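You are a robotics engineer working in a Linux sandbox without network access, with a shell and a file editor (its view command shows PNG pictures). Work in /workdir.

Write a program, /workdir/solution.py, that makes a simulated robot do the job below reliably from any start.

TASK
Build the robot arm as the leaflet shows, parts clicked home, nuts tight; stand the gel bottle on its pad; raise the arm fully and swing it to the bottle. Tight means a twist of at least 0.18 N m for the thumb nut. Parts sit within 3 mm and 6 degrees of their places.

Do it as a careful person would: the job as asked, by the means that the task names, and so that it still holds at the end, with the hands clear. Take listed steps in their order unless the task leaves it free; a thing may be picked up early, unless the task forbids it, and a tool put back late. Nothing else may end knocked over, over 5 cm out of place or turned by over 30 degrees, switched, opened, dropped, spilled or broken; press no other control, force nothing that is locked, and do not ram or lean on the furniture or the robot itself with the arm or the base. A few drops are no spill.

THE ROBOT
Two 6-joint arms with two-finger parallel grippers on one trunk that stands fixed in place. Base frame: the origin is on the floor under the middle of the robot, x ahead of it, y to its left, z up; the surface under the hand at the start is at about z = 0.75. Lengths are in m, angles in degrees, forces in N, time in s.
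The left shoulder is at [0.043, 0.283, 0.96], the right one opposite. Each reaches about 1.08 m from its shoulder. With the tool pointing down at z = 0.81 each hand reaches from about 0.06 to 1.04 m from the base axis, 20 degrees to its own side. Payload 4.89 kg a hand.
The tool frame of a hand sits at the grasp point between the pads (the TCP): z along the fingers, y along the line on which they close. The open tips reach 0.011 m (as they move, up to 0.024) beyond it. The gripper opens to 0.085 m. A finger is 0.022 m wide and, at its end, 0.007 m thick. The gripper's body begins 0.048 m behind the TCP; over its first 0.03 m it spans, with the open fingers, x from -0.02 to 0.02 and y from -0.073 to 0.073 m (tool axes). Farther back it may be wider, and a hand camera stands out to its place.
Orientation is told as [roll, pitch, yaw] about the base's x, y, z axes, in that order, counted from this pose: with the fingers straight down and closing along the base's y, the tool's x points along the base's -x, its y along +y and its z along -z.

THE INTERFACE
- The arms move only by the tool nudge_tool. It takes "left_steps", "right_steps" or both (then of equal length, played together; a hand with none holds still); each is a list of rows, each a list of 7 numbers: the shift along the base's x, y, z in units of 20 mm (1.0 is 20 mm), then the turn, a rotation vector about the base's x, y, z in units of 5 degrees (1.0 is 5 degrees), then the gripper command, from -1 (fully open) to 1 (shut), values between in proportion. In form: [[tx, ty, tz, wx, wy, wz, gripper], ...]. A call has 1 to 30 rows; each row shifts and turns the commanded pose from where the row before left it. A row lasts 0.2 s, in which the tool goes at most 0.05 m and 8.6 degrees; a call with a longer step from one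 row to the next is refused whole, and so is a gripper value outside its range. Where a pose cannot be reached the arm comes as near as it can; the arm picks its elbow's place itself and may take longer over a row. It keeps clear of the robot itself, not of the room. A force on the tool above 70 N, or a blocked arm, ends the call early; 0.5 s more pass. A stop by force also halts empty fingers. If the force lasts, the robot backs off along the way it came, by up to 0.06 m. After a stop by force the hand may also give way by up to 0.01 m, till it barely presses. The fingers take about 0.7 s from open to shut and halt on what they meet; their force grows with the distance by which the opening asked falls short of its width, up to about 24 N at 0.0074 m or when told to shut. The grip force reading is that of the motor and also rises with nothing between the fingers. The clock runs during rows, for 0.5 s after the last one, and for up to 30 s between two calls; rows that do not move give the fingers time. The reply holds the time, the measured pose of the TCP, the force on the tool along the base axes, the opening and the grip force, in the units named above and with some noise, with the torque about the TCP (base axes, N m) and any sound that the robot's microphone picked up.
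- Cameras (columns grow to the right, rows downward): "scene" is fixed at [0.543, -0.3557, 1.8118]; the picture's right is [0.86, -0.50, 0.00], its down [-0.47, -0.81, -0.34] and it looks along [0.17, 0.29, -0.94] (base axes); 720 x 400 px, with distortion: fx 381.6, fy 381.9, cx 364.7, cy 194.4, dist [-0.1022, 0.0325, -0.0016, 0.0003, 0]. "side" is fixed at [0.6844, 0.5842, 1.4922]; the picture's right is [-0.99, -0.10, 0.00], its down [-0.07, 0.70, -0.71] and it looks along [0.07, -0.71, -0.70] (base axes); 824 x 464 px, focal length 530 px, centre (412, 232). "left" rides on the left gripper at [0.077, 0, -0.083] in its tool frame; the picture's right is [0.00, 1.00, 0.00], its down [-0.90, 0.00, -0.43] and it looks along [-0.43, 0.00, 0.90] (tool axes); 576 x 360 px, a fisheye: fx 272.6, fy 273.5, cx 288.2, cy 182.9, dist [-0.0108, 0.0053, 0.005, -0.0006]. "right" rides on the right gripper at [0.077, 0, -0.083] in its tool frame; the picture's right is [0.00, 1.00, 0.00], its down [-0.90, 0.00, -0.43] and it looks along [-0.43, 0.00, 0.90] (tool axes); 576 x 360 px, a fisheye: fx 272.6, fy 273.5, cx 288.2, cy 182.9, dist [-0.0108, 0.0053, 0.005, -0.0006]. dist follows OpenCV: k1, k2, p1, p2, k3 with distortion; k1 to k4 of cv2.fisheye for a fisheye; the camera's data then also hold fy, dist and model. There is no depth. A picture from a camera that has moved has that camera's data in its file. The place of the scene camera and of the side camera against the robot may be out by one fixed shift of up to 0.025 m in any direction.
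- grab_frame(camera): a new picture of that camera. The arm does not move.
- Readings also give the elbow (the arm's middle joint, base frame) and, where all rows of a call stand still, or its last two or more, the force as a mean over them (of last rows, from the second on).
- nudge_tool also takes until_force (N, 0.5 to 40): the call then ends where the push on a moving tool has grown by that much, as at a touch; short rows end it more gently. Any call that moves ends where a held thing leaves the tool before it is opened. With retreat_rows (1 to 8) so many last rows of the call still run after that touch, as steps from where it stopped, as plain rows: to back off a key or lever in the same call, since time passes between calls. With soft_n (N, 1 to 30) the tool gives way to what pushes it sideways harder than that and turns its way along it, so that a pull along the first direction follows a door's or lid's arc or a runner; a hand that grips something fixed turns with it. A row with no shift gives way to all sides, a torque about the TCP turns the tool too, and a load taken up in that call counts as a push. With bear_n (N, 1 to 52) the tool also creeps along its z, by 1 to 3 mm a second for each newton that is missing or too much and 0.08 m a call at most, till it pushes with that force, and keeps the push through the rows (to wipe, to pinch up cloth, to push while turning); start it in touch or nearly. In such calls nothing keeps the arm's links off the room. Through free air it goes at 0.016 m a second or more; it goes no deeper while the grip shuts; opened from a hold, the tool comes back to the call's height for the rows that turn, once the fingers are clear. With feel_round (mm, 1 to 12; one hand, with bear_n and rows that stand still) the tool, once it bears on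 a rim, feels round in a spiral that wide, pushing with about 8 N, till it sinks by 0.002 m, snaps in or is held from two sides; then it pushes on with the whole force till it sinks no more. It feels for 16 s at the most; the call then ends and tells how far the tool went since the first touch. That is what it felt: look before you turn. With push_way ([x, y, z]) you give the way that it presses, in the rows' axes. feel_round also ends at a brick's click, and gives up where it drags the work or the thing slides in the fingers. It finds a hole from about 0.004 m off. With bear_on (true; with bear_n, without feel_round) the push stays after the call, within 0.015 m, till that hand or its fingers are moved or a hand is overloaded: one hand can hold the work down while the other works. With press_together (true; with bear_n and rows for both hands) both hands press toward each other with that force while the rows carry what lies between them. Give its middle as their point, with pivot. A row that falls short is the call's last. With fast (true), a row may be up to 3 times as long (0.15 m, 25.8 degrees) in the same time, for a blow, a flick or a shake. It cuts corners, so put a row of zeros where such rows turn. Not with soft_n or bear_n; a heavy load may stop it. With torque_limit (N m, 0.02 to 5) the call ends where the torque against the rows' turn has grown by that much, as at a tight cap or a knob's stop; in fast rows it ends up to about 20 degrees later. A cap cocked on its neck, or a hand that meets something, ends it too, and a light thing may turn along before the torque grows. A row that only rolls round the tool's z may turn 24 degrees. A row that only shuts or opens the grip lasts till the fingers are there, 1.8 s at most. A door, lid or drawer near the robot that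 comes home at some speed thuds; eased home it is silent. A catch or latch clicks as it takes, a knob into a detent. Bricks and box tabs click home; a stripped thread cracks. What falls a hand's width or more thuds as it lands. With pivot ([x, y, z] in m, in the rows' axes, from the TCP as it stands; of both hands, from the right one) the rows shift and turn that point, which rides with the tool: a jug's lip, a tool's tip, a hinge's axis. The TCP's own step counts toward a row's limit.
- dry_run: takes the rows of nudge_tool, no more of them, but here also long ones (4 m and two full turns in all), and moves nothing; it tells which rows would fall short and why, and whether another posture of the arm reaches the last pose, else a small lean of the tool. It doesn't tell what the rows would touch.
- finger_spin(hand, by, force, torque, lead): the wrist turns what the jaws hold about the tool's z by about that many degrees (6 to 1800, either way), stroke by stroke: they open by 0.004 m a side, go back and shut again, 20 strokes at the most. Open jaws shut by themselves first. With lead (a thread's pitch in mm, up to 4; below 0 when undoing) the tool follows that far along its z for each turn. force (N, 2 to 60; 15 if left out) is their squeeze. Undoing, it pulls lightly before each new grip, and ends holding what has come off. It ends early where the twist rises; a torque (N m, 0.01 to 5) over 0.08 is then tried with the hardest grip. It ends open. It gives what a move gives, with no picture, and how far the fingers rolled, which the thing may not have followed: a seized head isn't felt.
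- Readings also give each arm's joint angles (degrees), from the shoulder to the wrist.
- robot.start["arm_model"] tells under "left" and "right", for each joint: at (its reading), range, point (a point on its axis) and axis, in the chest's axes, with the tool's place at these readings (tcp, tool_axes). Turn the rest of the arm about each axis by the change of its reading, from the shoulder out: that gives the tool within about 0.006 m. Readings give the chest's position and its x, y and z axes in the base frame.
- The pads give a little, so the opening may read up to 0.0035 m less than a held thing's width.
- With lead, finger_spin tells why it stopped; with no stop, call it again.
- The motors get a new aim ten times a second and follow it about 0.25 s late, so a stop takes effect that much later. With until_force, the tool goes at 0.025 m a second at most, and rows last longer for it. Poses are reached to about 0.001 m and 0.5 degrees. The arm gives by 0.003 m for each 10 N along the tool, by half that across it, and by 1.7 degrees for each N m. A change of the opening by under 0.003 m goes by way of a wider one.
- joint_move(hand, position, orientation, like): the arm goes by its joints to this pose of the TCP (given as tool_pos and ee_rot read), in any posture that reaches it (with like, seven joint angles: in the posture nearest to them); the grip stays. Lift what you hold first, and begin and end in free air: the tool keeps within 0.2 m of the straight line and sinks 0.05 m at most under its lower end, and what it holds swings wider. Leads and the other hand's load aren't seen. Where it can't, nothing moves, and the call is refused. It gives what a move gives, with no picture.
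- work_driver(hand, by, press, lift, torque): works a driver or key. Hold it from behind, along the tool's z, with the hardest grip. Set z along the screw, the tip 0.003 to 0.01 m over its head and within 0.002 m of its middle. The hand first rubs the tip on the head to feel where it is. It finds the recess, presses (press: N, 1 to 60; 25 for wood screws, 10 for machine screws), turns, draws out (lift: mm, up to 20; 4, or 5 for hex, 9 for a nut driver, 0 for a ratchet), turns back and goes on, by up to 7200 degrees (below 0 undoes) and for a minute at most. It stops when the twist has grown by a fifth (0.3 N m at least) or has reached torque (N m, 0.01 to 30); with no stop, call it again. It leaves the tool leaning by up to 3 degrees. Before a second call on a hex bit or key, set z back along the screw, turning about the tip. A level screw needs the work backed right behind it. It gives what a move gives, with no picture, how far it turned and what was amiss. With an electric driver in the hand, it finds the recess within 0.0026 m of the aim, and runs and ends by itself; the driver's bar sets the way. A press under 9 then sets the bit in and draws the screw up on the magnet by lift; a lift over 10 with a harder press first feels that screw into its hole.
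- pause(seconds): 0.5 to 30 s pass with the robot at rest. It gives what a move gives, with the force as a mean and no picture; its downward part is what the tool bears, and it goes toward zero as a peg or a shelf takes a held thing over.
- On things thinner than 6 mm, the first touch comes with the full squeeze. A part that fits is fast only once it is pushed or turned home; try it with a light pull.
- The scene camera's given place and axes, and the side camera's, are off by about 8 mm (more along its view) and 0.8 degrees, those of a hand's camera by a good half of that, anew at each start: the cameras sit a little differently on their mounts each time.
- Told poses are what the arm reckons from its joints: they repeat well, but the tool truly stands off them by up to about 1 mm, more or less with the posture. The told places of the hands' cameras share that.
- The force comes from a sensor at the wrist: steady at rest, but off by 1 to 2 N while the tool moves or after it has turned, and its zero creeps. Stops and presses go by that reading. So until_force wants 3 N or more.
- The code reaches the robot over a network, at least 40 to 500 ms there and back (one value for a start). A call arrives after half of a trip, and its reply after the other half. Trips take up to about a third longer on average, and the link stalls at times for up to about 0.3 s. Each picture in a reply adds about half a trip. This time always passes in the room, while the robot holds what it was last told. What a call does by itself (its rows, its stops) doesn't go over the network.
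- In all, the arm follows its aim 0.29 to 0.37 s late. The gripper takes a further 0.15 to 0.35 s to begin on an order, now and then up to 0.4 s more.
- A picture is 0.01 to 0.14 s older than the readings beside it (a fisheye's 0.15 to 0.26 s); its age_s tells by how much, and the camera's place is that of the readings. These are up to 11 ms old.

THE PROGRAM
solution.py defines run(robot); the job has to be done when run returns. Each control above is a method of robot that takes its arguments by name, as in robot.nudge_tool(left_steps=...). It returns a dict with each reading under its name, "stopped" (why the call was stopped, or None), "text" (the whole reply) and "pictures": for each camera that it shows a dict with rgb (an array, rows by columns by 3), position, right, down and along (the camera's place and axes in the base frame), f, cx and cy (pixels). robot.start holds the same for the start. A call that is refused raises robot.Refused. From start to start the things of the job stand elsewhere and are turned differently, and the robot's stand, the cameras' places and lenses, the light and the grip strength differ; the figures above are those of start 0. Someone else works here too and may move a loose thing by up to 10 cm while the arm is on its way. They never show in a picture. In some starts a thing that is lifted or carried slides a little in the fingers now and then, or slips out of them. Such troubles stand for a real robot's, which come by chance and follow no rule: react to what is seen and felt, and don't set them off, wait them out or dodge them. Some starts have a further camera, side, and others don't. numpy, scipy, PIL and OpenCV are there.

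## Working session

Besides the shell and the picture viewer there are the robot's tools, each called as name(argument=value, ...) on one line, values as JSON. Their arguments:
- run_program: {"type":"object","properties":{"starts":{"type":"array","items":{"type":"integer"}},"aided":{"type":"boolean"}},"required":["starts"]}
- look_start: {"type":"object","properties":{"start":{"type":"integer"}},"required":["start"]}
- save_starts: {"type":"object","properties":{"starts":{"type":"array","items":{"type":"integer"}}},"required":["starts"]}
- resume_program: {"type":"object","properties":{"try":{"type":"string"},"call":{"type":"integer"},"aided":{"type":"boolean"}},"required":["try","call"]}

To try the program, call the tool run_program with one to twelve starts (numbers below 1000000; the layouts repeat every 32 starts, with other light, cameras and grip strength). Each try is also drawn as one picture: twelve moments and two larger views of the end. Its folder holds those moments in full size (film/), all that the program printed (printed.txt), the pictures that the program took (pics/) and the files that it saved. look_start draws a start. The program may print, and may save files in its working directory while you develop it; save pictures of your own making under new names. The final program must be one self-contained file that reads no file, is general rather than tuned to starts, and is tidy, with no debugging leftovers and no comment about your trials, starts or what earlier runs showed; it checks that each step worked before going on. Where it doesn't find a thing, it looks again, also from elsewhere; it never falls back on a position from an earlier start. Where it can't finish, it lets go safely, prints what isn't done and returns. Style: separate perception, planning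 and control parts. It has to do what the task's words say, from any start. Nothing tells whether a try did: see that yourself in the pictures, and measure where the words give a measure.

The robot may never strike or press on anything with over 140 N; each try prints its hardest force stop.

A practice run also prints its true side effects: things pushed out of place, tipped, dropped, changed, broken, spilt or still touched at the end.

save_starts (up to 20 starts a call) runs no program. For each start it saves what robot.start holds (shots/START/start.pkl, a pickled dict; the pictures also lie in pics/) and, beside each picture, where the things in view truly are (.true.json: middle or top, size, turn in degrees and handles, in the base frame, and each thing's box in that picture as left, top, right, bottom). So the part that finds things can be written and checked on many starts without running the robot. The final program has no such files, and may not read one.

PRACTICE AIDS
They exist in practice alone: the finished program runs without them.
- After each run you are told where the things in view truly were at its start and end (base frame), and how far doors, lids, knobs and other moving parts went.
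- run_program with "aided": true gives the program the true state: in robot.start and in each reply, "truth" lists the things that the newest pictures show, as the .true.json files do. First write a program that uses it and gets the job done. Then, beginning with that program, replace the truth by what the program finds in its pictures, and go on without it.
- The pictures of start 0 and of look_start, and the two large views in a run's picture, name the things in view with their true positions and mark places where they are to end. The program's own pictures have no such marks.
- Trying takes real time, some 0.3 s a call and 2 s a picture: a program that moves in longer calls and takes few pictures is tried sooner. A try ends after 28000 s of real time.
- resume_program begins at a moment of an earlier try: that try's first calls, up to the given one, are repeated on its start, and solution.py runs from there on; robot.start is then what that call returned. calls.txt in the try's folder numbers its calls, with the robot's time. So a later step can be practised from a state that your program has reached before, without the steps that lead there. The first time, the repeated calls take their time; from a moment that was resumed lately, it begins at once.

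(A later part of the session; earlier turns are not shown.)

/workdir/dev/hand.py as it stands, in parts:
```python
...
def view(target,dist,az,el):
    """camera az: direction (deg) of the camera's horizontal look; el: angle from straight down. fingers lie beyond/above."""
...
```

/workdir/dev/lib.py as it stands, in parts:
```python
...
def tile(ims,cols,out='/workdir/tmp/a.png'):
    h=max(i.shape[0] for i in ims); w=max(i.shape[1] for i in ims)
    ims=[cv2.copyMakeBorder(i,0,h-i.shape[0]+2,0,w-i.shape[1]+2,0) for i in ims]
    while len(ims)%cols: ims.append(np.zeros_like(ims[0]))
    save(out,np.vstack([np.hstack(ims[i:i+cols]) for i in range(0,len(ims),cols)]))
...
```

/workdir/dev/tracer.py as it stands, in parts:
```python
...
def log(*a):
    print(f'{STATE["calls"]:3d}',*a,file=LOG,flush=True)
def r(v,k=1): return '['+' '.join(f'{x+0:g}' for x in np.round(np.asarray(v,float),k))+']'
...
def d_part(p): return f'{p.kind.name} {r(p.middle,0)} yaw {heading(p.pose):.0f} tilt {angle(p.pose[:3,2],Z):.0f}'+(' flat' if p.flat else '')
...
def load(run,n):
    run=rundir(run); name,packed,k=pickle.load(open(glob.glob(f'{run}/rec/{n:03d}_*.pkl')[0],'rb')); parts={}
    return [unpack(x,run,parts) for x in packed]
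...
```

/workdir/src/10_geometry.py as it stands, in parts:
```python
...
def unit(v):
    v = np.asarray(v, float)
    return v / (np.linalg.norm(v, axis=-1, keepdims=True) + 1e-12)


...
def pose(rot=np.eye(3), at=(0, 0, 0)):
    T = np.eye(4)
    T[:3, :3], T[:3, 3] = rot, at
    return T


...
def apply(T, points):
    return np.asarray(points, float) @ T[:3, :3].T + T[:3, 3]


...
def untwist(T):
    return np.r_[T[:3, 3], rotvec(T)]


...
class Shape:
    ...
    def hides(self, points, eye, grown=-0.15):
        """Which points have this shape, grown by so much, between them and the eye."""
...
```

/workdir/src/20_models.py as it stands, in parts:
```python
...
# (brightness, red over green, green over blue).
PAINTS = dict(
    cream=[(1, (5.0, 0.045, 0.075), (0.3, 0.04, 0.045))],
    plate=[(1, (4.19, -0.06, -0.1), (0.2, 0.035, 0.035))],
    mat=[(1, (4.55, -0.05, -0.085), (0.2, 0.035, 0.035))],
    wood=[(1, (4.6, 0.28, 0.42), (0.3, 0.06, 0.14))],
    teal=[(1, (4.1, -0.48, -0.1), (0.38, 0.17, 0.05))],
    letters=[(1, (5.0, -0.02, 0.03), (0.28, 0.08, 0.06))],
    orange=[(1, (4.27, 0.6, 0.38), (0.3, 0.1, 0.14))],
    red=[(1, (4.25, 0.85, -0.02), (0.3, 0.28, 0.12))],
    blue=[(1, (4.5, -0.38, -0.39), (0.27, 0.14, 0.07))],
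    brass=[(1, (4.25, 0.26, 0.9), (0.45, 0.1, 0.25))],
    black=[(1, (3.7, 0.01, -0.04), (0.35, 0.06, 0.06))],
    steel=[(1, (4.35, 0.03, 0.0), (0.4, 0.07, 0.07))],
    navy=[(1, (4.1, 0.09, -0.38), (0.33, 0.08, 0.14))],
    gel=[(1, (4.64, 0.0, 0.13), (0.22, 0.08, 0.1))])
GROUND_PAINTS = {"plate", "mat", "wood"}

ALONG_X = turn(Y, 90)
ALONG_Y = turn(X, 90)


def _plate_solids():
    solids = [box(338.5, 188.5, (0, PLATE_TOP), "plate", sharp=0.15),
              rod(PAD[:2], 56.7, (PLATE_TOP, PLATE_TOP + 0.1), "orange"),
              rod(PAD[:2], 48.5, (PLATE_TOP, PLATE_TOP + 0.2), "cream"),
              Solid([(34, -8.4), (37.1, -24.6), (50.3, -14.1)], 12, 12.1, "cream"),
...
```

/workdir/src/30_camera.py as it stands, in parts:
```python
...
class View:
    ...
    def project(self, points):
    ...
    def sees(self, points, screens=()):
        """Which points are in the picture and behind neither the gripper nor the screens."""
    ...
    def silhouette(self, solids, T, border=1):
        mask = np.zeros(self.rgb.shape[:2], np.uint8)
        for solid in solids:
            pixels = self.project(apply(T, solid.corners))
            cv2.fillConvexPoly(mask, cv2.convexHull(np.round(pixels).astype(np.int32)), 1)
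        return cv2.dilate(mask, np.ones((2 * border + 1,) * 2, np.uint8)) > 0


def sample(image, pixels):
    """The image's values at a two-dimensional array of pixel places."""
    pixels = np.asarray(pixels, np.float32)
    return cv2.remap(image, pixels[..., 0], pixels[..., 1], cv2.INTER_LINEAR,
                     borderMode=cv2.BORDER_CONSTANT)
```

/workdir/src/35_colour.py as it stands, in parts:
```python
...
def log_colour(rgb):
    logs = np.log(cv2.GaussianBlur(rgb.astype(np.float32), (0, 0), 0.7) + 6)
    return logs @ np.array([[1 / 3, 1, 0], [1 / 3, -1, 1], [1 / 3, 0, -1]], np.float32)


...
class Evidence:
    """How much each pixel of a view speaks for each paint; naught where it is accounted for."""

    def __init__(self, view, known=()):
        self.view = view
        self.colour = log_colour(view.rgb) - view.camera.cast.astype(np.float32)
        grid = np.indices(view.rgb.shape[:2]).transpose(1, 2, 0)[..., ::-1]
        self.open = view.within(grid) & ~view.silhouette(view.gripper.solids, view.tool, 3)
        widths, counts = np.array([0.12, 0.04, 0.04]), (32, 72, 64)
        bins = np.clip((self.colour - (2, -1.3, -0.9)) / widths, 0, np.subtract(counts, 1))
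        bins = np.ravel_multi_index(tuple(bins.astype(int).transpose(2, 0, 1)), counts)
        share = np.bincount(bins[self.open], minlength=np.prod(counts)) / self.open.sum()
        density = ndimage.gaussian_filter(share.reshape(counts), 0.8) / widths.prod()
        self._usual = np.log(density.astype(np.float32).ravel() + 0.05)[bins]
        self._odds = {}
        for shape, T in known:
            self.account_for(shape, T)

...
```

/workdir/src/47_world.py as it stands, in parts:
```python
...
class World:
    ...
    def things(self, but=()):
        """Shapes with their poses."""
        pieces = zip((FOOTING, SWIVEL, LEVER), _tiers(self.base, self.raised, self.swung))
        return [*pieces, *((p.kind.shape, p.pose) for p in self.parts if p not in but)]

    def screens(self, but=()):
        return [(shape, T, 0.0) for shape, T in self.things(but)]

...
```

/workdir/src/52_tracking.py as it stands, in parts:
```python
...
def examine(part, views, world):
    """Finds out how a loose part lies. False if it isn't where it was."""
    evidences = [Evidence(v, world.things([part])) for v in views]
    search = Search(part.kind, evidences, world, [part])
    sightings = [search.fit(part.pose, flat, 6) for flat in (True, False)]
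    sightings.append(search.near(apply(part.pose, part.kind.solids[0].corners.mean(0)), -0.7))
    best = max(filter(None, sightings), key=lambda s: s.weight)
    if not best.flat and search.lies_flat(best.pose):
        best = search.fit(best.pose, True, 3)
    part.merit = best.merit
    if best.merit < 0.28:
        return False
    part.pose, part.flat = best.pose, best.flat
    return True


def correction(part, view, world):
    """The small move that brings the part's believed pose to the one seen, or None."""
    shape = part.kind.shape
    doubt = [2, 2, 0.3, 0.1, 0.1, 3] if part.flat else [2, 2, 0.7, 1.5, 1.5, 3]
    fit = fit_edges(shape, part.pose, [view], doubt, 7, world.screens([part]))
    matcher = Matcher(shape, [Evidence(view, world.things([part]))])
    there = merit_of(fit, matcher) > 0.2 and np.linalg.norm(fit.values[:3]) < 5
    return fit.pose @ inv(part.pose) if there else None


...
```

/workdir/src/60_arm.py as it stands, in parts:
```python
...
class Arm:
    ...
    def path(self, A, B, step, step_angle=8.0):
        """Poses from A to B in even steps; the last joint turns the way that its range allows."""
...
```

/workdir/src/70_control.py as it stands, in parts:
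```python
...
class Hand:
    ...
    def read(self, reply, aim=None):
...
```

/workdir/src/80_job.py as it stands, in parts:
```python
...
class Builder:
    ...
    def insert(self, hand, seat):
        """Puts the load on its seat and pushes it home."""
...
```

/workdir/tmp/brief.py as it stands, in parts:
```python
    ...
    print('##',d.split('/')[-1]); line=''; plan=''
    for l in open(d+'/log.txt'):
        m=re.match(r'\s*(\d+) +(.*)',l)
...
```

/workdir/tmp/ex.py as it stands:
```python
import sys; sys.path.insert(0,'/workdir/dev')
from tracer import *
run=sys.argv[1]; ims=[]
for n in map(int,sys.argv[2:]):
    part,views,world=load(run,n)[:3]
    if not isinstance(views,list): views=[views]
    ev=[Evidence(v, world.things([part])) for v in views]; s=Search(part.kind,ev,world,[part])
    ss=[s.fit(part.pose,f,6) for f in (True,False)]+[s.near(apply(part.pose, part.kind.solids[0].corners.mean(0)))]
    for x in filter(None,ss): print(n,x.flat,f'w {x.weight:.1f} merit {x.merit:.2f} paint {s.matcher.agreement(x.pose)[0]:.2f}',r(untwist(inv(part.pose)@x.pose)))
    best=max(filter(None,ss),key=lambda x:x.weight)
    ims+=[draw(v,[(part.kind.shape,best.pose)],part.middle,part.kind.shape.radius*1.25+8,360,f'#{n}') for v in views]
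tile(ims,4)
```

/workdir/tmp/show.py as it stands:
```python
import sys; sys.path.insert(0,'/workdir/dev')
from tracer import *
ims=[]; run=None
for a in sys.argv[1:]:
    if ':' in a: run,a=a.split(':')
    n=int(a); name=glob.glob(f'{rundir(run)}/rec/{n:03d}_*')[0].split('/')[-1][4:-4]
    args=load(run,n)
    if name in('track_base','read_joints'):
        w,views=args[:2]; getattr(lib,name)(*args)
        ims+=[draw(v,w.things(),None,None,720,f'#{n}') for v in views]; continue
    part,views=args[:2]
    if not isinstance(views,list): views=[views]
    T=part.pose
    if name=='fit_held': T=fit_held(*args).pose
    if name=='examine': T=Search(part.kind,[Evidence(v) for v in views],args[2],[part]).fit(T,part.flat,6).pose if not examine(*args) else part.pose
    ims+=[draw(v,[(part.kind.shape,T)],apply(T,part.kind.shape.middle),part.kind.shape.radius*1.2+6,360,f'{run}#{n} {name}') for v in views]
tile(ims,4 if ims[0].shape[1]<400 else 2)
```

View /workdir/tmp/a.png

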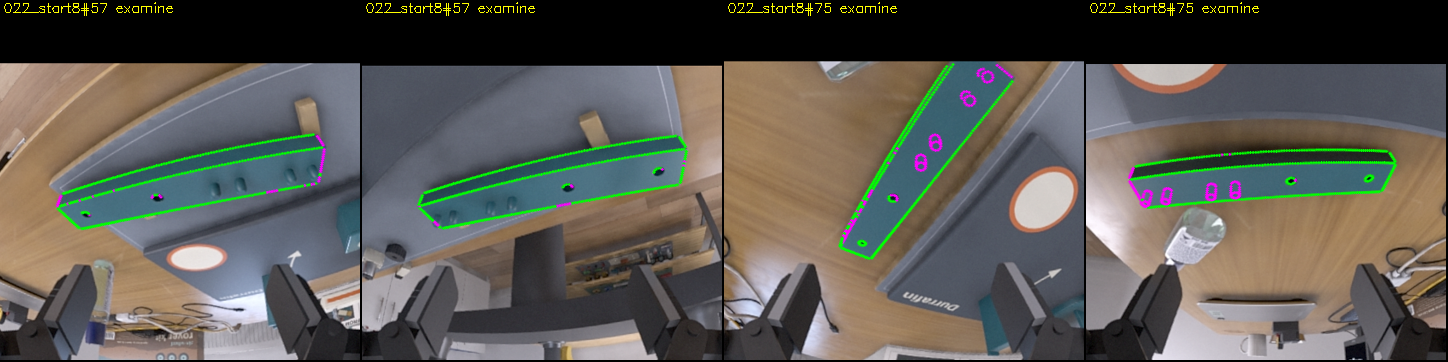

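```bash
cd /workdir && OMP_NUM_THREADS=1 python tmp/ex.py 022_start8 57 75; OMP_NUM_THREADS=1 python - <<'E'
import sys; sys.path.insert(0,'/workdir/dev')
from tracer import *
part,views,world=load('022_start8',57)
print(r(untwist(world.board)), r(untwist(world.base)))
for p in world.parts: print(d_part(p))
E
OMP_NUM_THREADS=1 python tmp/show.py 022_start27:22 25 27 29 31 33 59
```

```text
57 True w 332.0 merit 0.75 paint 0.30 [-0.7 0 0.4 0 0.1 0.1]
57 False w 313.6 merit 0.75 paint 0.30 [-0.8 0 0.4 -0.1 0.1 0.1]
57 True w 331.5 merit 0.75 paint 0.30 [-0.8 0 0.4 0 0.1 0.1]
75 True w -169.7 merit 0.09 paint -0.55 [-1.1 -0.8 -6.5 0.4 0.6 -0.7]
75 False w 147.7 merit 0.56 paint -0.37 [-0.5 -0.1 0.1 -0.1 -4.1 0.3]
75 False w 29.7 merit 0.28 paint 0.15 [14.3 5.8 10.5 169.3 5.4 2.3]
[619.6 -104.3 750 0 0 -89.4] [668.6 -203.6 759.6 0.1 0 -89.5]
forearm [513 -297 769] yaw 78 tilt 180 flat
cell [603 -161 784] yaw -90 tilt 0 flat
jaw [680 190 764] yaw -105 tilt 86
cell [603 -87 784] yaw -90 tilt 0 flat
battery cover [603 -124 785] yaw -90 tilt 0 flat
counterweight [704 -62 837] yaw -89 tilt 0 flat
shoulder motor [745 -103 819] yaw 91 tilt 0 flat
jaw [450 -23 756] yaw 107 tilt 90 flat
gripper block [589 21 770] yaw 91 tilt 0 flat
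gel bottle [605 -461 801] yaw -18 tilt 0 flat
wrist motor [509 -47 779] yaw 14 tilt 0 flat
thumb nut [502 -102 767] yaw -46 tilt 0 flat
thumb nut [679 25 767] yaw 96 tilt 0 flat
```

View /workdir/tmp/a.png

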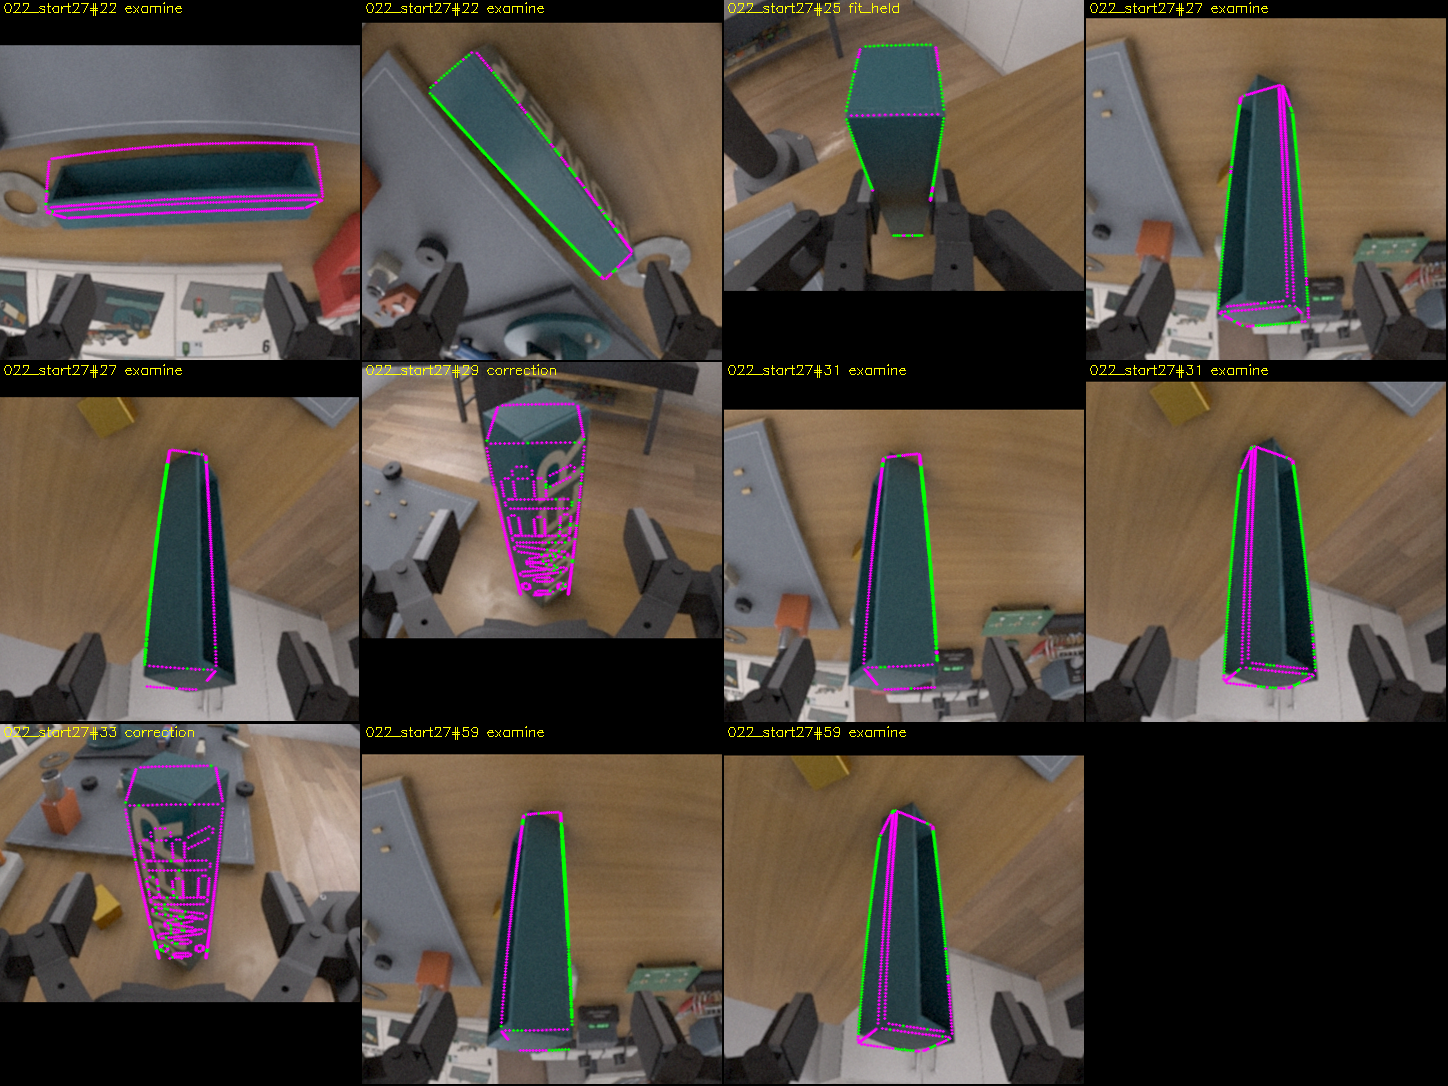

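```bash
cd /workdir
cat > tmp/odds.py <<'E'
import sys; sys.path.insert(0,'/workdir/dev')
from tracer import *
ims=[]
for a in sys.argv[1:]:
    if ':' in a: run,a=a.split(':')
    part,views,world=load(run,int(a))[:3]
    if not isinstance(views,list): views=[views]
    v=views[0]
    e=evidence_for(part,v,world) if 'evidence_for' in globals() else Evidence(v,world.things([part]))
    o=e.map(part.kind.solids[0].paint)
    im=np.dstack([np.clip(-o*100,0,255),np.clip(o*100,0,255),0*o]).astype(np.uint8)
    ims+=[cv2.resize(v.rgb,None,fx=.62,fy=.62),cv2.resize(im,None,fx=.62,fy=.62)]
tile(ims,4)
E
OMP_NUM_THREADS=1 python tmp/odds.py 022_start27:22 27 022_start8:57 75 31 40; python tmp/brief.py 022_start0 022_start10 022_start31 022_start21 | cut -c1-420
```

```text
## 022_start0
 <32 Setback: the base doesn't look as it should> <64 Setback: the base doesn't look as it should> #1find []  16s
96 cell #4 t0f m.77 rw18 0/0 c1 touch7 SNAP p8:1 mis1.7
115 cell #13 t0f m.82 rw18 0/0 c2 <126 Setback: the cell slipped out of the fingers>
128 cell #17find [] cell [854 1 769] yaw 72 tilt 0 flat 0.94  #19 t0f m.77 rw18 0/0 c1 #22held [1.2 0.6 -1.8 0 -0.4 0.1] support 0.71 touch9 SNAP p8:3 mis1.2
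156 cover #28 t0f m.62 lw32 15/15 c3 touch17 p8:5 SNAP p11:-0 mis1.3
178 count #37 t37 m.46 moved7.3 rw26 7/30 c7 STOP #40held [3.7 -0.1 -3 0 2.6 0] support 0.59 touch20
195 count #42 t0f m.64 moved6.5 rw26 15/15 c2 touch7 SNAP p8:-0 mis0.8
214 motor #51 t0f m.37 rw36 15/15 c4 SNAP touch3 mis0.2
232 0) #59joints True 0.4 0.5
236 forea #63 t0f m.87 rw28 0/0 c1 touch2 p8:-0 mis2.6 mis0.6
259 nut #75 t0f m.70 rw24 0/0 c3 touch8 p8:6 spinF spinF spinT mis0.3
280 nut #84 t0f m.71 lw24 0/0 c6 STOP touch3
297 nut #89 t0f m.72 rw24 0/0 c2 touch7 p8:5 spinF spinF spinT mis0.5
320 block #98 t0f m.79 rw28 0/0 c1 SNAP mis0.8
338 motor #107 t0f m.73 rw22 15/15 c2 SNAP touch2 mis0.7
356 jaw #117 t0f m.85 rw13 0/0 c3 SNAP touch2 mis1.7
375 jaw #126 t0f m.86 rw13 0/0 c4 SNAP touch2 mis0.4
393 bottl #135 t0f m.53 rw25 0/0 c0 #138held [-3 0.1 -1.6 0 11 0] support 0.32 touch18 #141held [-5 0.2 -3.4 0 0.1 0] support 0.37 touch22 #144held [0.1 0 -0.2 0 0.5 0] support 0.34 touch21 <418 Setback: the gel bottle doesn't go home> touch28
423 bottl #148 t0f m.51 moved18.3 rw25 30/30 c3 #151held [0.2 0.8 0 0.1 -0.1 0] support 0.36 touch2 mis0.6
441 24.0) #156joints True 0.1 0.3 CLICK
454 24.0) #159joints True 25.0 24.1 <459 The arm is built.> <459 END t=1578 cpu=120 mem=450>
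## 022_start10
 #1find []  19s
32 cell #4 t0f m.88 rw18 15/15 c2 <43 Setback: the cell slipped out of the fingers>
45 cell #8find [] cell [921 -201 781] yaw 86 tilt 0 flat 1.00  #11 t0f m.86 rw18 15/15 c3 <64 Setback: the cell slipped out of the fingers>
66 cell #15find [] cell [790 107 769] yaw -105 tilt 0 flat 0.90  #18 t0f m.90 lw64 0/0 c7 STOP touch2
90 cell #24 t0f m.83 rw18 0/0 c2 #28base True [-2 0.5 0 -0.2] joints -0.2 -0.5 touch8 p8:3 SNAP p11:2 mis1.2
112 cell #33 t0f m.95 rw64 0/0 c8 STOP touch3
127 cell #38 t0f m.98 rw18 15/15 c3 touch7 SNAP p8:2 mis2.0
146 cover #47 t7 m.58 lw32 40/45 c9 STOP #50held [-2 0.3 -0.4 0 1.3 0] support 0.70 touch8
163 cover #52 t0f m.59 rw32 0/0 c2 SNAP touch2 mis0.9
183 count #61 t0f m.57 lw26 0/0 c4 STOP touch3
199 count #66 t0f m.70 rw30 0/2 c1 #69held [0.2 0.1 -0.7 0 5.1 0] support 0.70 touch9 p8:0 p11:0 p14:0 p14:0 touch8 p8:1 p11:1 p14:1 p14:1 touch9 p8:2 p11:1 p14:1 p14:1 <238 Setback: the counterweight doesn't go home> touch12
243 count #79 t36 m.49 moved6.1 rw26 6/30 c6 STOP touch17
258 count #84 t34 m.46 moved11.7 rw26 5/30 c6 STOP #86corr [0.3 -1.5 -0.1 0.1 0 2] #87held [1.6 0.4 0.5 0 2.5 0] support 0.55 touch14
273 count #89 t0f m.74 moved3.2 rw30 0/0 c0 SNAP touch1 mis0.5
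291 motor #98 t0f m.65 rw36 30/30 c4 SNAP touch2 mis0.2
309 0) #106joints True -0.2 0.2
313 forea #110 t0 m.77 rw28 0/0 c2 touch4 p8:0 mis0.7
333 nut #120 t0f m.73 lw24 0/0 c5 STOP touch3
350 nut #126 t0f m.87 rw24 0/0 c1 touch8 p8:6 spinF spinF spinT mis1.1
373 nut #135 t0f m.74 lw24 0/0 c5 STOP touch3
389 nut #140 t0f m.86 rw24 0/0 c1 #143held [1.5 0 -2.3 0 0 0] support 0.51 touch16 p8:8 spinF spinF spinT mis0.3
412 block #149 t0f m.70 lw28 15/15 c2 SNAP touch3 mis1.0
432 motor #158 t0f m.72 rw22 0/0 c1 SNAP touch3 mis1.6
452 jaw #168 t0f m.86 rw13 0/0 c2 SNAP touch2 mis0.9
470 jaw #177 t0f m.88 rw13 0/0 c3 SNAP mis1.4
488 bottl #186 t0f m.53 rw25 45/45 c6 mis0.4
506 24.0) #194joints True -0.1 0.7 CLICK
518 24.0) #197joints True 24.8 23.5 <523 The arm is built.> <523 END t=1775 cpu=122 mem=438>
## 022_start21
 #1find []  19s
32 cell #4 t0f m.94 lw18 0/0 c1 touch14 p8:7 SNAP p11FR:2 mis5.6 mis1.0
57 cell #15 t0f m.95 rw18 0/0 c1 #19base True [0 -1.6 0.2 -0.6] joints -0.3 -0.6 touch8 SNAP p8:2 mis1.3
78 cover #24 t0f m.66 lw32 30/30 c7 STOP touch3
95 cover #29 t0f m.65 lw32 0/0 c0 touch14 SNAP p8:-0 mis0.7
114 count #38 t0f m.69 lw26 15/15 c2 touch8 SNAP p8:-0 mis0.6
133 motor #47 t0f m.63 rw36 15/15 c4 touch10 SNAP p8:1 mis0.4
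154 0) #55joints True -0.1 0.1
158 forea #59 t0 m.72 rw28 0/0 c2 touch3 p8:1 mis0.9
177 nut #69 t0f m.85 lw24 0/0 c6 STOP touch3
194 nut #75 t0f m.79 rw24 0/0 c1 touch8 p8:6 spinF spinF spinT mis0.6
217 nut #84 t48 m.81 lw24 45/3 c9 STOP touch2
233 nut #89 t0f m.82 rw24 0/0 c3 touch8 p8:6 spinF spinF spinT mis0.3
256 block #98 t2 m.80 moved2.1 rw58 13/15 c4 #101held [0.7 0.2 0.4 0 -1.8 0] support 0.64 touch9 SNAP p8:0 mis0.9
275 motor #107 t0f m.86 lw22 0/0 c5 STOP touch4
291 motor #112 t0f m.70 rw22 0/0 c1 SNAP touch3 mis1.5
311 jaw #122 t0f m.83 rw70 0/0 c9 STOP touch3
326 jaw #128 t0f m.92 rw13 0/0 c2 SNAP touch3 mis2.3
344 jaw #137 t0f m.94 rw13 0/0 c2 SNAP touch2 mis0.9
362 bottl #146 t0f m.51 rw25 0/0 c0 touch2 mis2.1
380 24.0) #154joints True 0.2 0.5 CLICK
393 24.0) #157joints True 24.6 23.1 <398 The arm is built.> <398 END t=1508 cpu=110 mem=441>
## 022_start31
 #1find []  20s
32 cell #4 t0f m.81 lw18 0/0 c1 touch14 p8:5 SNAP p11:1 mis0.9
53 cell #13 t0f m.85 moved2.8 rw18 0/0 c1 #17base True [2.2 1.3 -0.2 -0.5] joints 0.0 -0.2 touch8 SNAP p8:1 mis0.9
74 cover #22 t13 m.70 lw32 43/45 c12 STOP touch3
91 cover #27 t0f m.64 lw32 0/0 c0 #31base True [-1.8 -1.2 -0.4 0.2] joints -0.6 -0.3 SNAP touch3 mis0.9
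109 count #36 t0f m.71 lw30 30/29 c5 SNAP touch2 mis0.6
127 motor #45 t0f m.59 moved2.8 rw36 15/15 c4 SNAP touch2 mis0.6
147 0) #53joints True -0.0 0.2
151 forea #57 t5 m.53 rw28 5/0 c2 touch3 p8:1 mis0.7
170 nut #67 t0f m.72 moved2.5 rw24 0/0 c2 touch8 p8:6 spinF spinF spinT mis1.1
191 nut #76 t0f m.85 lw24 0/0 c7 STOP #79held [-0.2 0.2 -0.3 0 0 0] support 0.37 touch3
207 nut #81 t0f m.75 rw24 0/0 c3 #84held [0.4 0.4 -2.2 0 -1.3 0] support 0.60 touch13 p8:6 spinF spinF spinT mis0.2
230 block #90 t0f m.69 moved2.4 rw28 0/0 c1 SNAP touch2 mis1.5
248 motor #99 t23 m.70 lw22 23/0 c6 STOP touch4
264 motor #104 t0f m.81 moved2.9 rw22 0/0 c1 SNAP mis1.0
284 jaw #114 t0f m.88 moved2.6 rw13 15/15 c3 SNAP touch2 mis1.9
302 jaw #123 t0f m.88 moved2.7 rw13 30/30 c6 SNAP touch1 mis0.8
320 bottl #132 t0f m.47 rw25 0/0 c0 #135held [1.9 0.8 1.5 0 5.4 0] support 0.36 touch1 mis5.6 misinf <342 Setback: the gel bottle doesn't sit in its place>
343 bottl #143 t0f m.16 <347 Setback: the gel bottle isn't where it was>
348 bottl #145find [] gel bottle [807 -263 823] yaw 67 tilt 1 0.63  #147 t0f m.50 rw25 0/0 c0 #150held [3.3 0.5 2.6 0 8.6 0] support 0.36 misinf misinf <378 Setback: the gel bottle doesn't sit in its place>
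379 bottl #158 t0f m.46 moved10.5 rw25 0/0 c0 #161held [1.1 0.7 1.2 0.1 3.7 0] support 0.40 mis4.0 misinf <402 Setback: the gel bottle doesn't sit in its place>
403 bottl #169 t5 m.43 moved5.4 rw25 5/0 c2 touch2 touch3 mis1.1
421 24.0) #177joints True 0.2 -0.1 CLICK
434 24.0) #180joints True 24.7 23.3 <439 The arm is built.> <439 END t=1619 cpu=106 mem=435>
```

View /workdir/tmp/a.png

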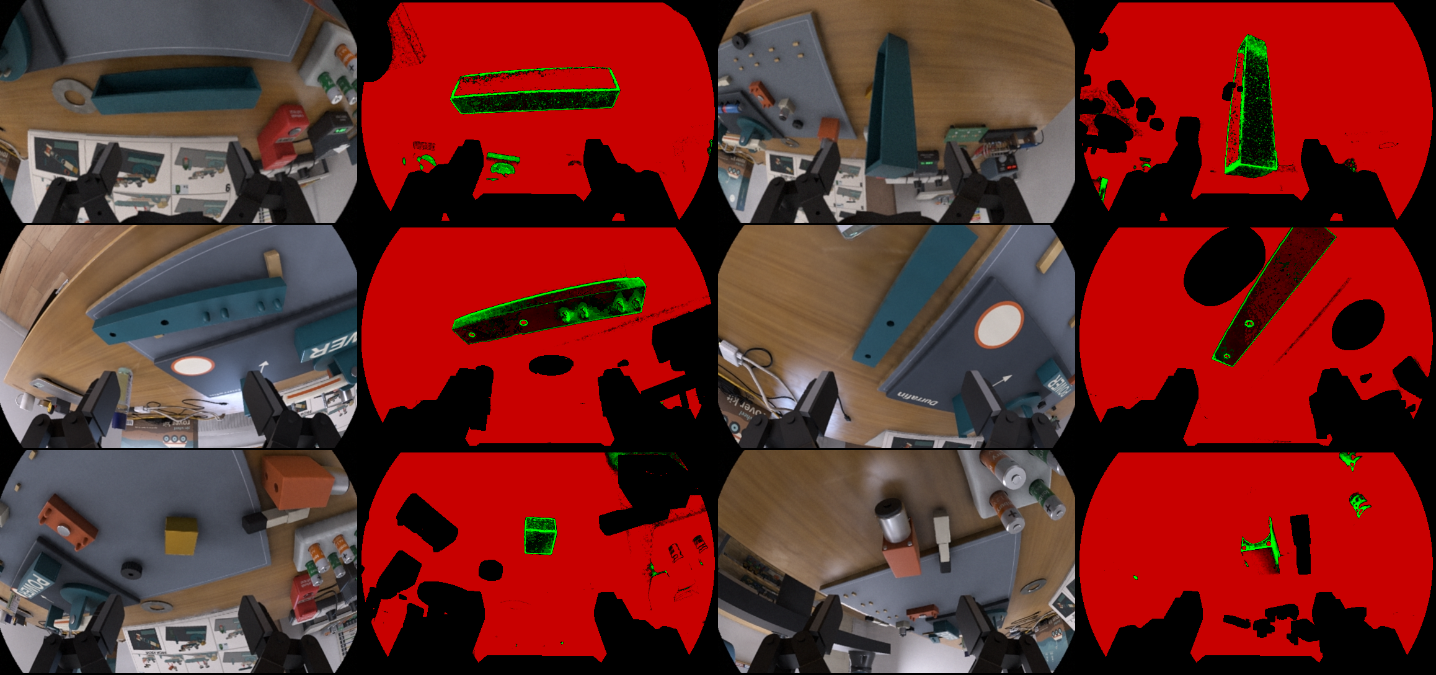

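```bash
cd /workdir && cat > tmp/colours.py <<'E'
import sys; sys.path.insert(0,'/workdir/dev')
from tracer import *
S={}
for d in sorted(glob.glob('/workdir/runs/0[12]*')):
    if not os.path.exists(d+'/log.txt') or not glob.glob(d+'/rec/*_correction.pkl'): continue
    run=d.split('/')[-1]
    for f in sorted(glob.glob(d+'/rec/*_plan_transfer.pkl')):
        n=int(f.split('/')[-1][:3])
        if not os.path.exists(f'{d}/rec/{n-1:03d}_examine.pkl'): continue
        try: part=load(run,n)[0]; p0,views,world=load(run,n-1)[:3]
        except Exception as e: continue
        if not part.flat or (run=='022_start27' and n>22) or (run=='022_start8' and n>57): continue
        sh=part.kind.shape; P=sh.patches
        for v in views:
            col=log_colour(v.rgb)-v.camera.cast
            pts=apply(part.pose,P[:,:3]); nor=P[:,3:6]@part.pose[:3,:3].T
            ok=(dot(nor,unit(v.eye-pts))>0.25)&v.sees(pts,world.screens([p0]))&~sh.hides(P[:,:3],apply(inv(part.pose),v.eye))
            c=sample(col.astype(np.float32),v.project(pts)[None])[0]
            for i in np.flatnonzero(ok): S.setdefault(sh.solids[int(P[i,7])].paint,[]).append((*c[i],nor[i,2],int(run.split('start')[1]),LEAFLET.index(part.kind)))
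pickle.dump(S,open('tmp/colours.pkl','wb'))
E
OMP_NUM_THREADS=1 python tmp/colours.py; cat > tmp/colours2.py <<'E'
import sys; sys.path.insert(0,'/workdir/dev')
from tracer import *
S=pickle.load(open('tmp/colours.pkl','rb')); ims=[]
rng=np.random.default_rng(3); cols=rng.integers(60,255,(40,3))
for paint,rows in S.items():
    if paint is None: continue
    a=np.array(rows); print(paint,len(a),np.median(a[:,:3],0),a[:,:3].std(0))
    im=np.zeros((240,480,3),np.uint8)
    for k in (0,1):
        def px(b,c): return (int(240*k+(c+(1.2 if k==0 else 0.8))/2.5*240),int(240-(b-2)/4*240))
        for row in a[rng.permutation(len(a))[:2500]]: cv2.circle(im,px(row[0],row[1+k]),0,cols[int(row[4])].tolist(),-1)
        for w,m,s in PAINTS[paint]: cv2.ellipse(im,px(m[0],m[1+k]),(int(2*s[1+k]/2.5*240),int(2*s[0]*60)),0,0,360,(255,255,255))
        cv2.line(im,px(2,0),px(6,0),(70,70,70))
    cv2.putText(im,paint,(3,14),0,0.5,(255,255,0)); ims.append(im)
tile(ims,3)
E
OMP_NUM_THREADS=1 python tmp/colours2.py
```

```text
blue 1485 [ 4.351 -0.5   -0.428] [0.283 0.102 0.048]
red 337 [4.08  1.169 0.043] [0.332 0.222 0.056]
teal 2461 [ 3.911 -0.508 -0.092] [0.466 0.198 0.048]
letters 828 [5.028 0.027 0.074] [0.151 0.039 0.022]
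brass 794 [4.055 0.251 0.951] [0.505 0.091 0.254]
orange 2327 [4.073 0.686 0.49 ] [0.317 0.127 0.157]
steel 851 [4.22  0.069 0.013] [0.316 0.146 0.126]
black 2273 [ 3.627  0.004 -0.048] [0.427 0.068 0.075]
cream 1942 [4.849 0.047 0.09 ] [0.34  0.024 0.034]
navy 809 [ 4.073  0.034 -0.415] [0.386 0.115 0.244]
gel 1789 [4.751 0.009 0.078] [0.279 0.116 0.134]
```

View /workdir/tmp/a.png

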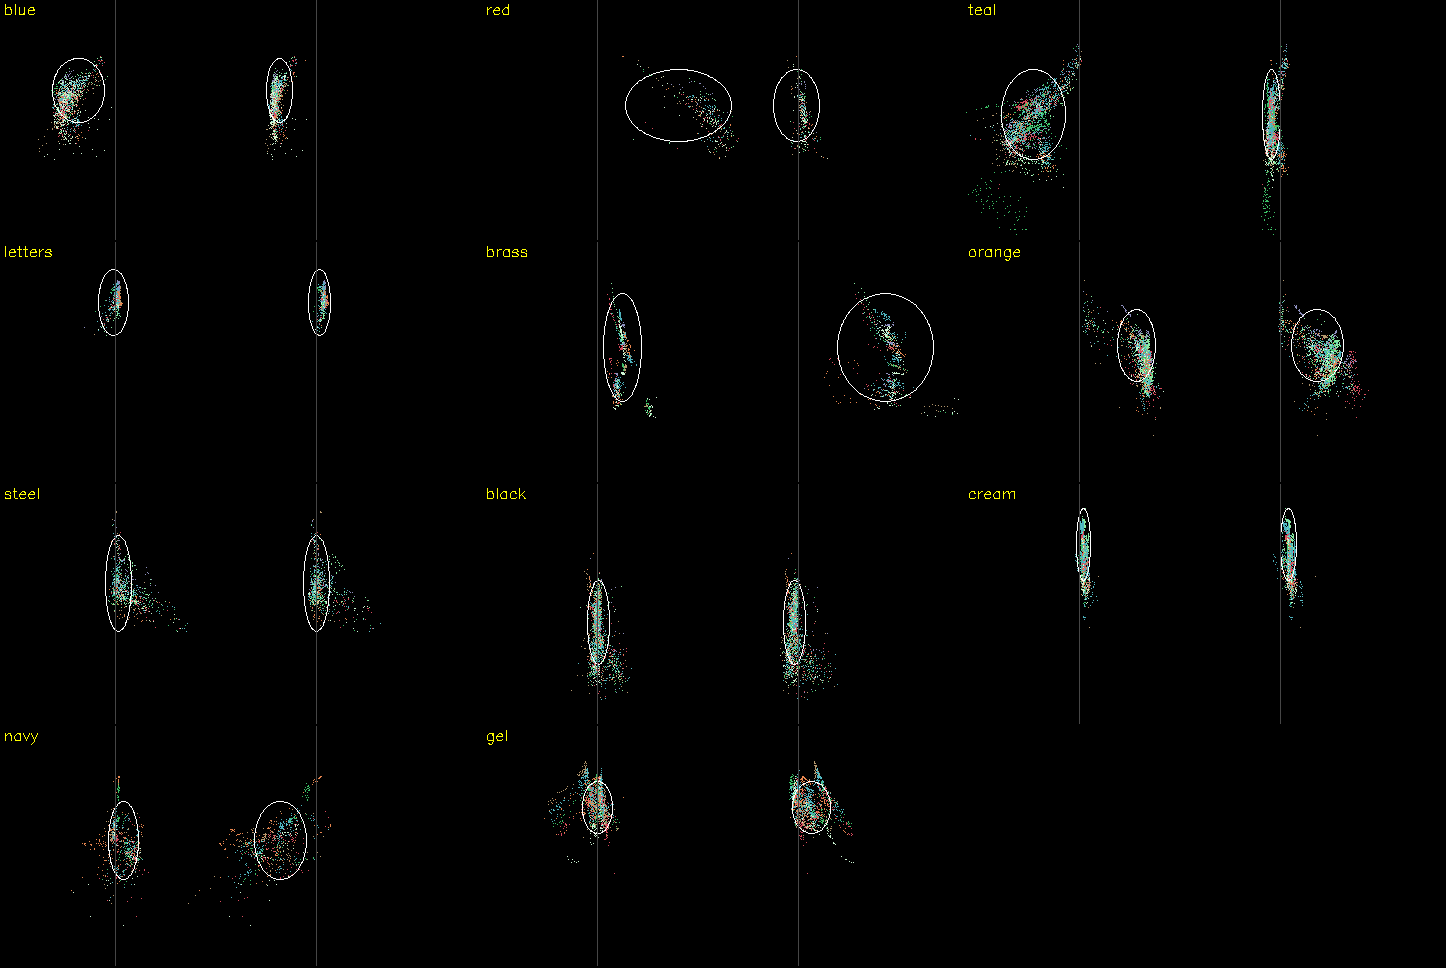

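```bash
cd /workdir && cp -r src tmp/src_022 && python - <<'E'
import re
p='src/20_models.py'; s=open(p).read()
a=s.index('PAINTS = dict('); b=s.index('GROUND_PAINTS')
s=s[:a]+'''PAINTS = dict(
    cream=[(0.75, (5.0, 0.045, 0.075), (0.3, 0.04, 0.045)),
           (0.25, (4.55, 0.06, 0.1), (0.25, 0.03, 0.04))],
    plate=[(1, (4.19, -0.06, -0.1), (0.2, 0.035, 0.035))],
    mat=[(1, (4.55, -0.05, -0.085), (0.2, 0.035, 0.035))],
    wood=[(1, (4.6, 0.28, 0.42), (0.3, 0.06, 0.14))],
    teal=[(0.7, (4.1, -0.48, -0.1), (0.38, 0.17, 0.05)),
          (0.3, (3.2, -0.7, -0.12), (0.55, 0.22, 0.055))],
    letters=[(1, (5.0, -0.01, 0.04), (0.28, 0.08, 0.06))],
    orange=[(0.55, (4.27, 0.6, 0.38), (0.3, 0.1, 0.14)),
            (0.45, (3.95, 0.73, 0.55), (0.33, 0.07, 0.14))],
    red=[(0.6, (4.25, 0.85, -0.02), (0.3, 0.28, 0.12)),
         (0.4, (4.0, 1.22, 0.05), (0.32, 0.18, 0.06))],
    blue=[(0.65, (4.5, -0.38, -0.39), (0.27, 0.14, 0.07)),
          (0.35, (4.1, -0.55, -0.45), (0.33, 0.1, 0.05))],
    brass=[(0.8, (4.25, 0.26, 0.9), (0.45, 0.1, 0.25)),
           (0.2, (3.35, 0.3, 1.05), (0.3, 0.13, 0.33))],
    black=[(0.8, (3.7, 0.01, -0.04), (0.35, 0.06, 0.06)),
           (0.2, (3.05, 0.02, -0.04), (0.3, 0.08, 0.09))],
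    steel=[(0.85, (4.35, 0.03, 0.0), (0.4, 0.07, 0.07)),
           (0.15, (3.95, 0.2, 0.13), (0.25, 0.15, 0.14))],
    navy=[(0.7, (4.1, 0.09, -0.38), (0.33, 0.08, 0.14)),
          (0.3, (3.7, 0.0, -0.65), (0.45, 0.14, 0.2))],
    gel=[(1, (4.68, 0.0, 0.11), (0.25, 0.08, 0.11))])
'''+s[b:]
open(p,'w').write(s)
p='src/35_colour.py'; s=open(p).read()
s=s.replace('''    """How much each pixel of a view speaks for each paint; naught where it is accounted for."""

    def __init__(self, view, known=()):''','''    """How much each pixel of a view speaks for each paint; naught where it is accounted for.

    A colour is weighed against how common it is in the picture, away from the part sought.
    """

    def __init__(self, view, known=(), sought=None):''')
s=s.replace('''        share = np.bincount(bins[self.open], minlength=np.prod(counts)) / self.open.sum()
''','''        around = self.open
        if sought:
            around = around & ~view.silhouette(sought.kind.solids, sought.pose, 14)
        share = np.bincount(bins[around], minlength=np.prod(counts)) / (around.sum() + 1)
''')
open(p,'w').write(s)
p='src/52_tracking.py'; s=open(p).read()
s=s.replace("Evidence(v, world.things([part]))","Evidence(v, world.things([part]), part)").replace("Evidence(view, world.things([part]))","Evidence(view, world.things([part]), part)")
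open(p,'w').write(s)
E
sed -i 's/e=evidence_for.*/e=Evidence(v,world.things([part]),part)/' tmp/odds.py; sed -i 's/Evidence(v, world.things(\[part\]))/Evidence(v, world.things([part]),part)/' tmp/ex.py
OMP_NUM_THREADS=1 python tmp/odds.py 022_start27:22 27 022_start8:57 75 31 40 022_start0:37 135 022_start10:79 84; cat tmp/parts.py
```

```text
import sys; sys.path.insert(0,'/workdir/dev')
from data import *
ALL=[CELL,CELL,COVER,WEIGHT,SHOULDER,FOREARM,NUT,NUT,BLOCK,WRIST,JAW,JAW,BOTTLE]
import lib
_c=lib.candidates
def cand(k,e,w,*a):
    r=list(_c(k,e,w,*a)); w.log+=r; return r
lib.candidates=cand
for n in map(int,sys.argv[1:]):
    V,tr,base,board=calibrated(n); W=World(base,board); t=time.time()
    W.log=[]
    miss=find_parts(ALL,V,W)
    s=''
    for p in sorted(W.parts,key=lambda p:ALL.index(p.kind)):
        d,q=nearest_truth(tr,p.kind,p.middle); tilt=angle(p.pose[:3,2],Z)
        s+=f' {p.kind.name.split()[-1][:4]} {p.merit:.2f}'+(f'[d{d:.0f}]' if d>3 else '')+(f'[t{tilt:.0f}/{q["tilt"]}]' if abs(tilt-q['tilt'])>6 and p.kind is not CELL else '')
    false=max([(p.merit,p.kind.name) for p in W.log if min(nearest_truth(tr,k,p.middle)[0] for k in ALL)>25]+[(0,'')])
    print(n,f'{time.time()-t:.0f}s',s,'MISS',[(k.name,float(round(max([p.merit for p in W.log if p.kind is k and nearest_truth(tr,k,p.middle)[0]<10 and p not in W.parts]+[0]),2))) for k in miss],'false %.2f %s'%false,flush=True)
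    pickle.dump([(ALL.index(p.kind),p.pose,p.flat) for p in W.parts],open(f'tmp/parts{n}.pkl','wb'))
```

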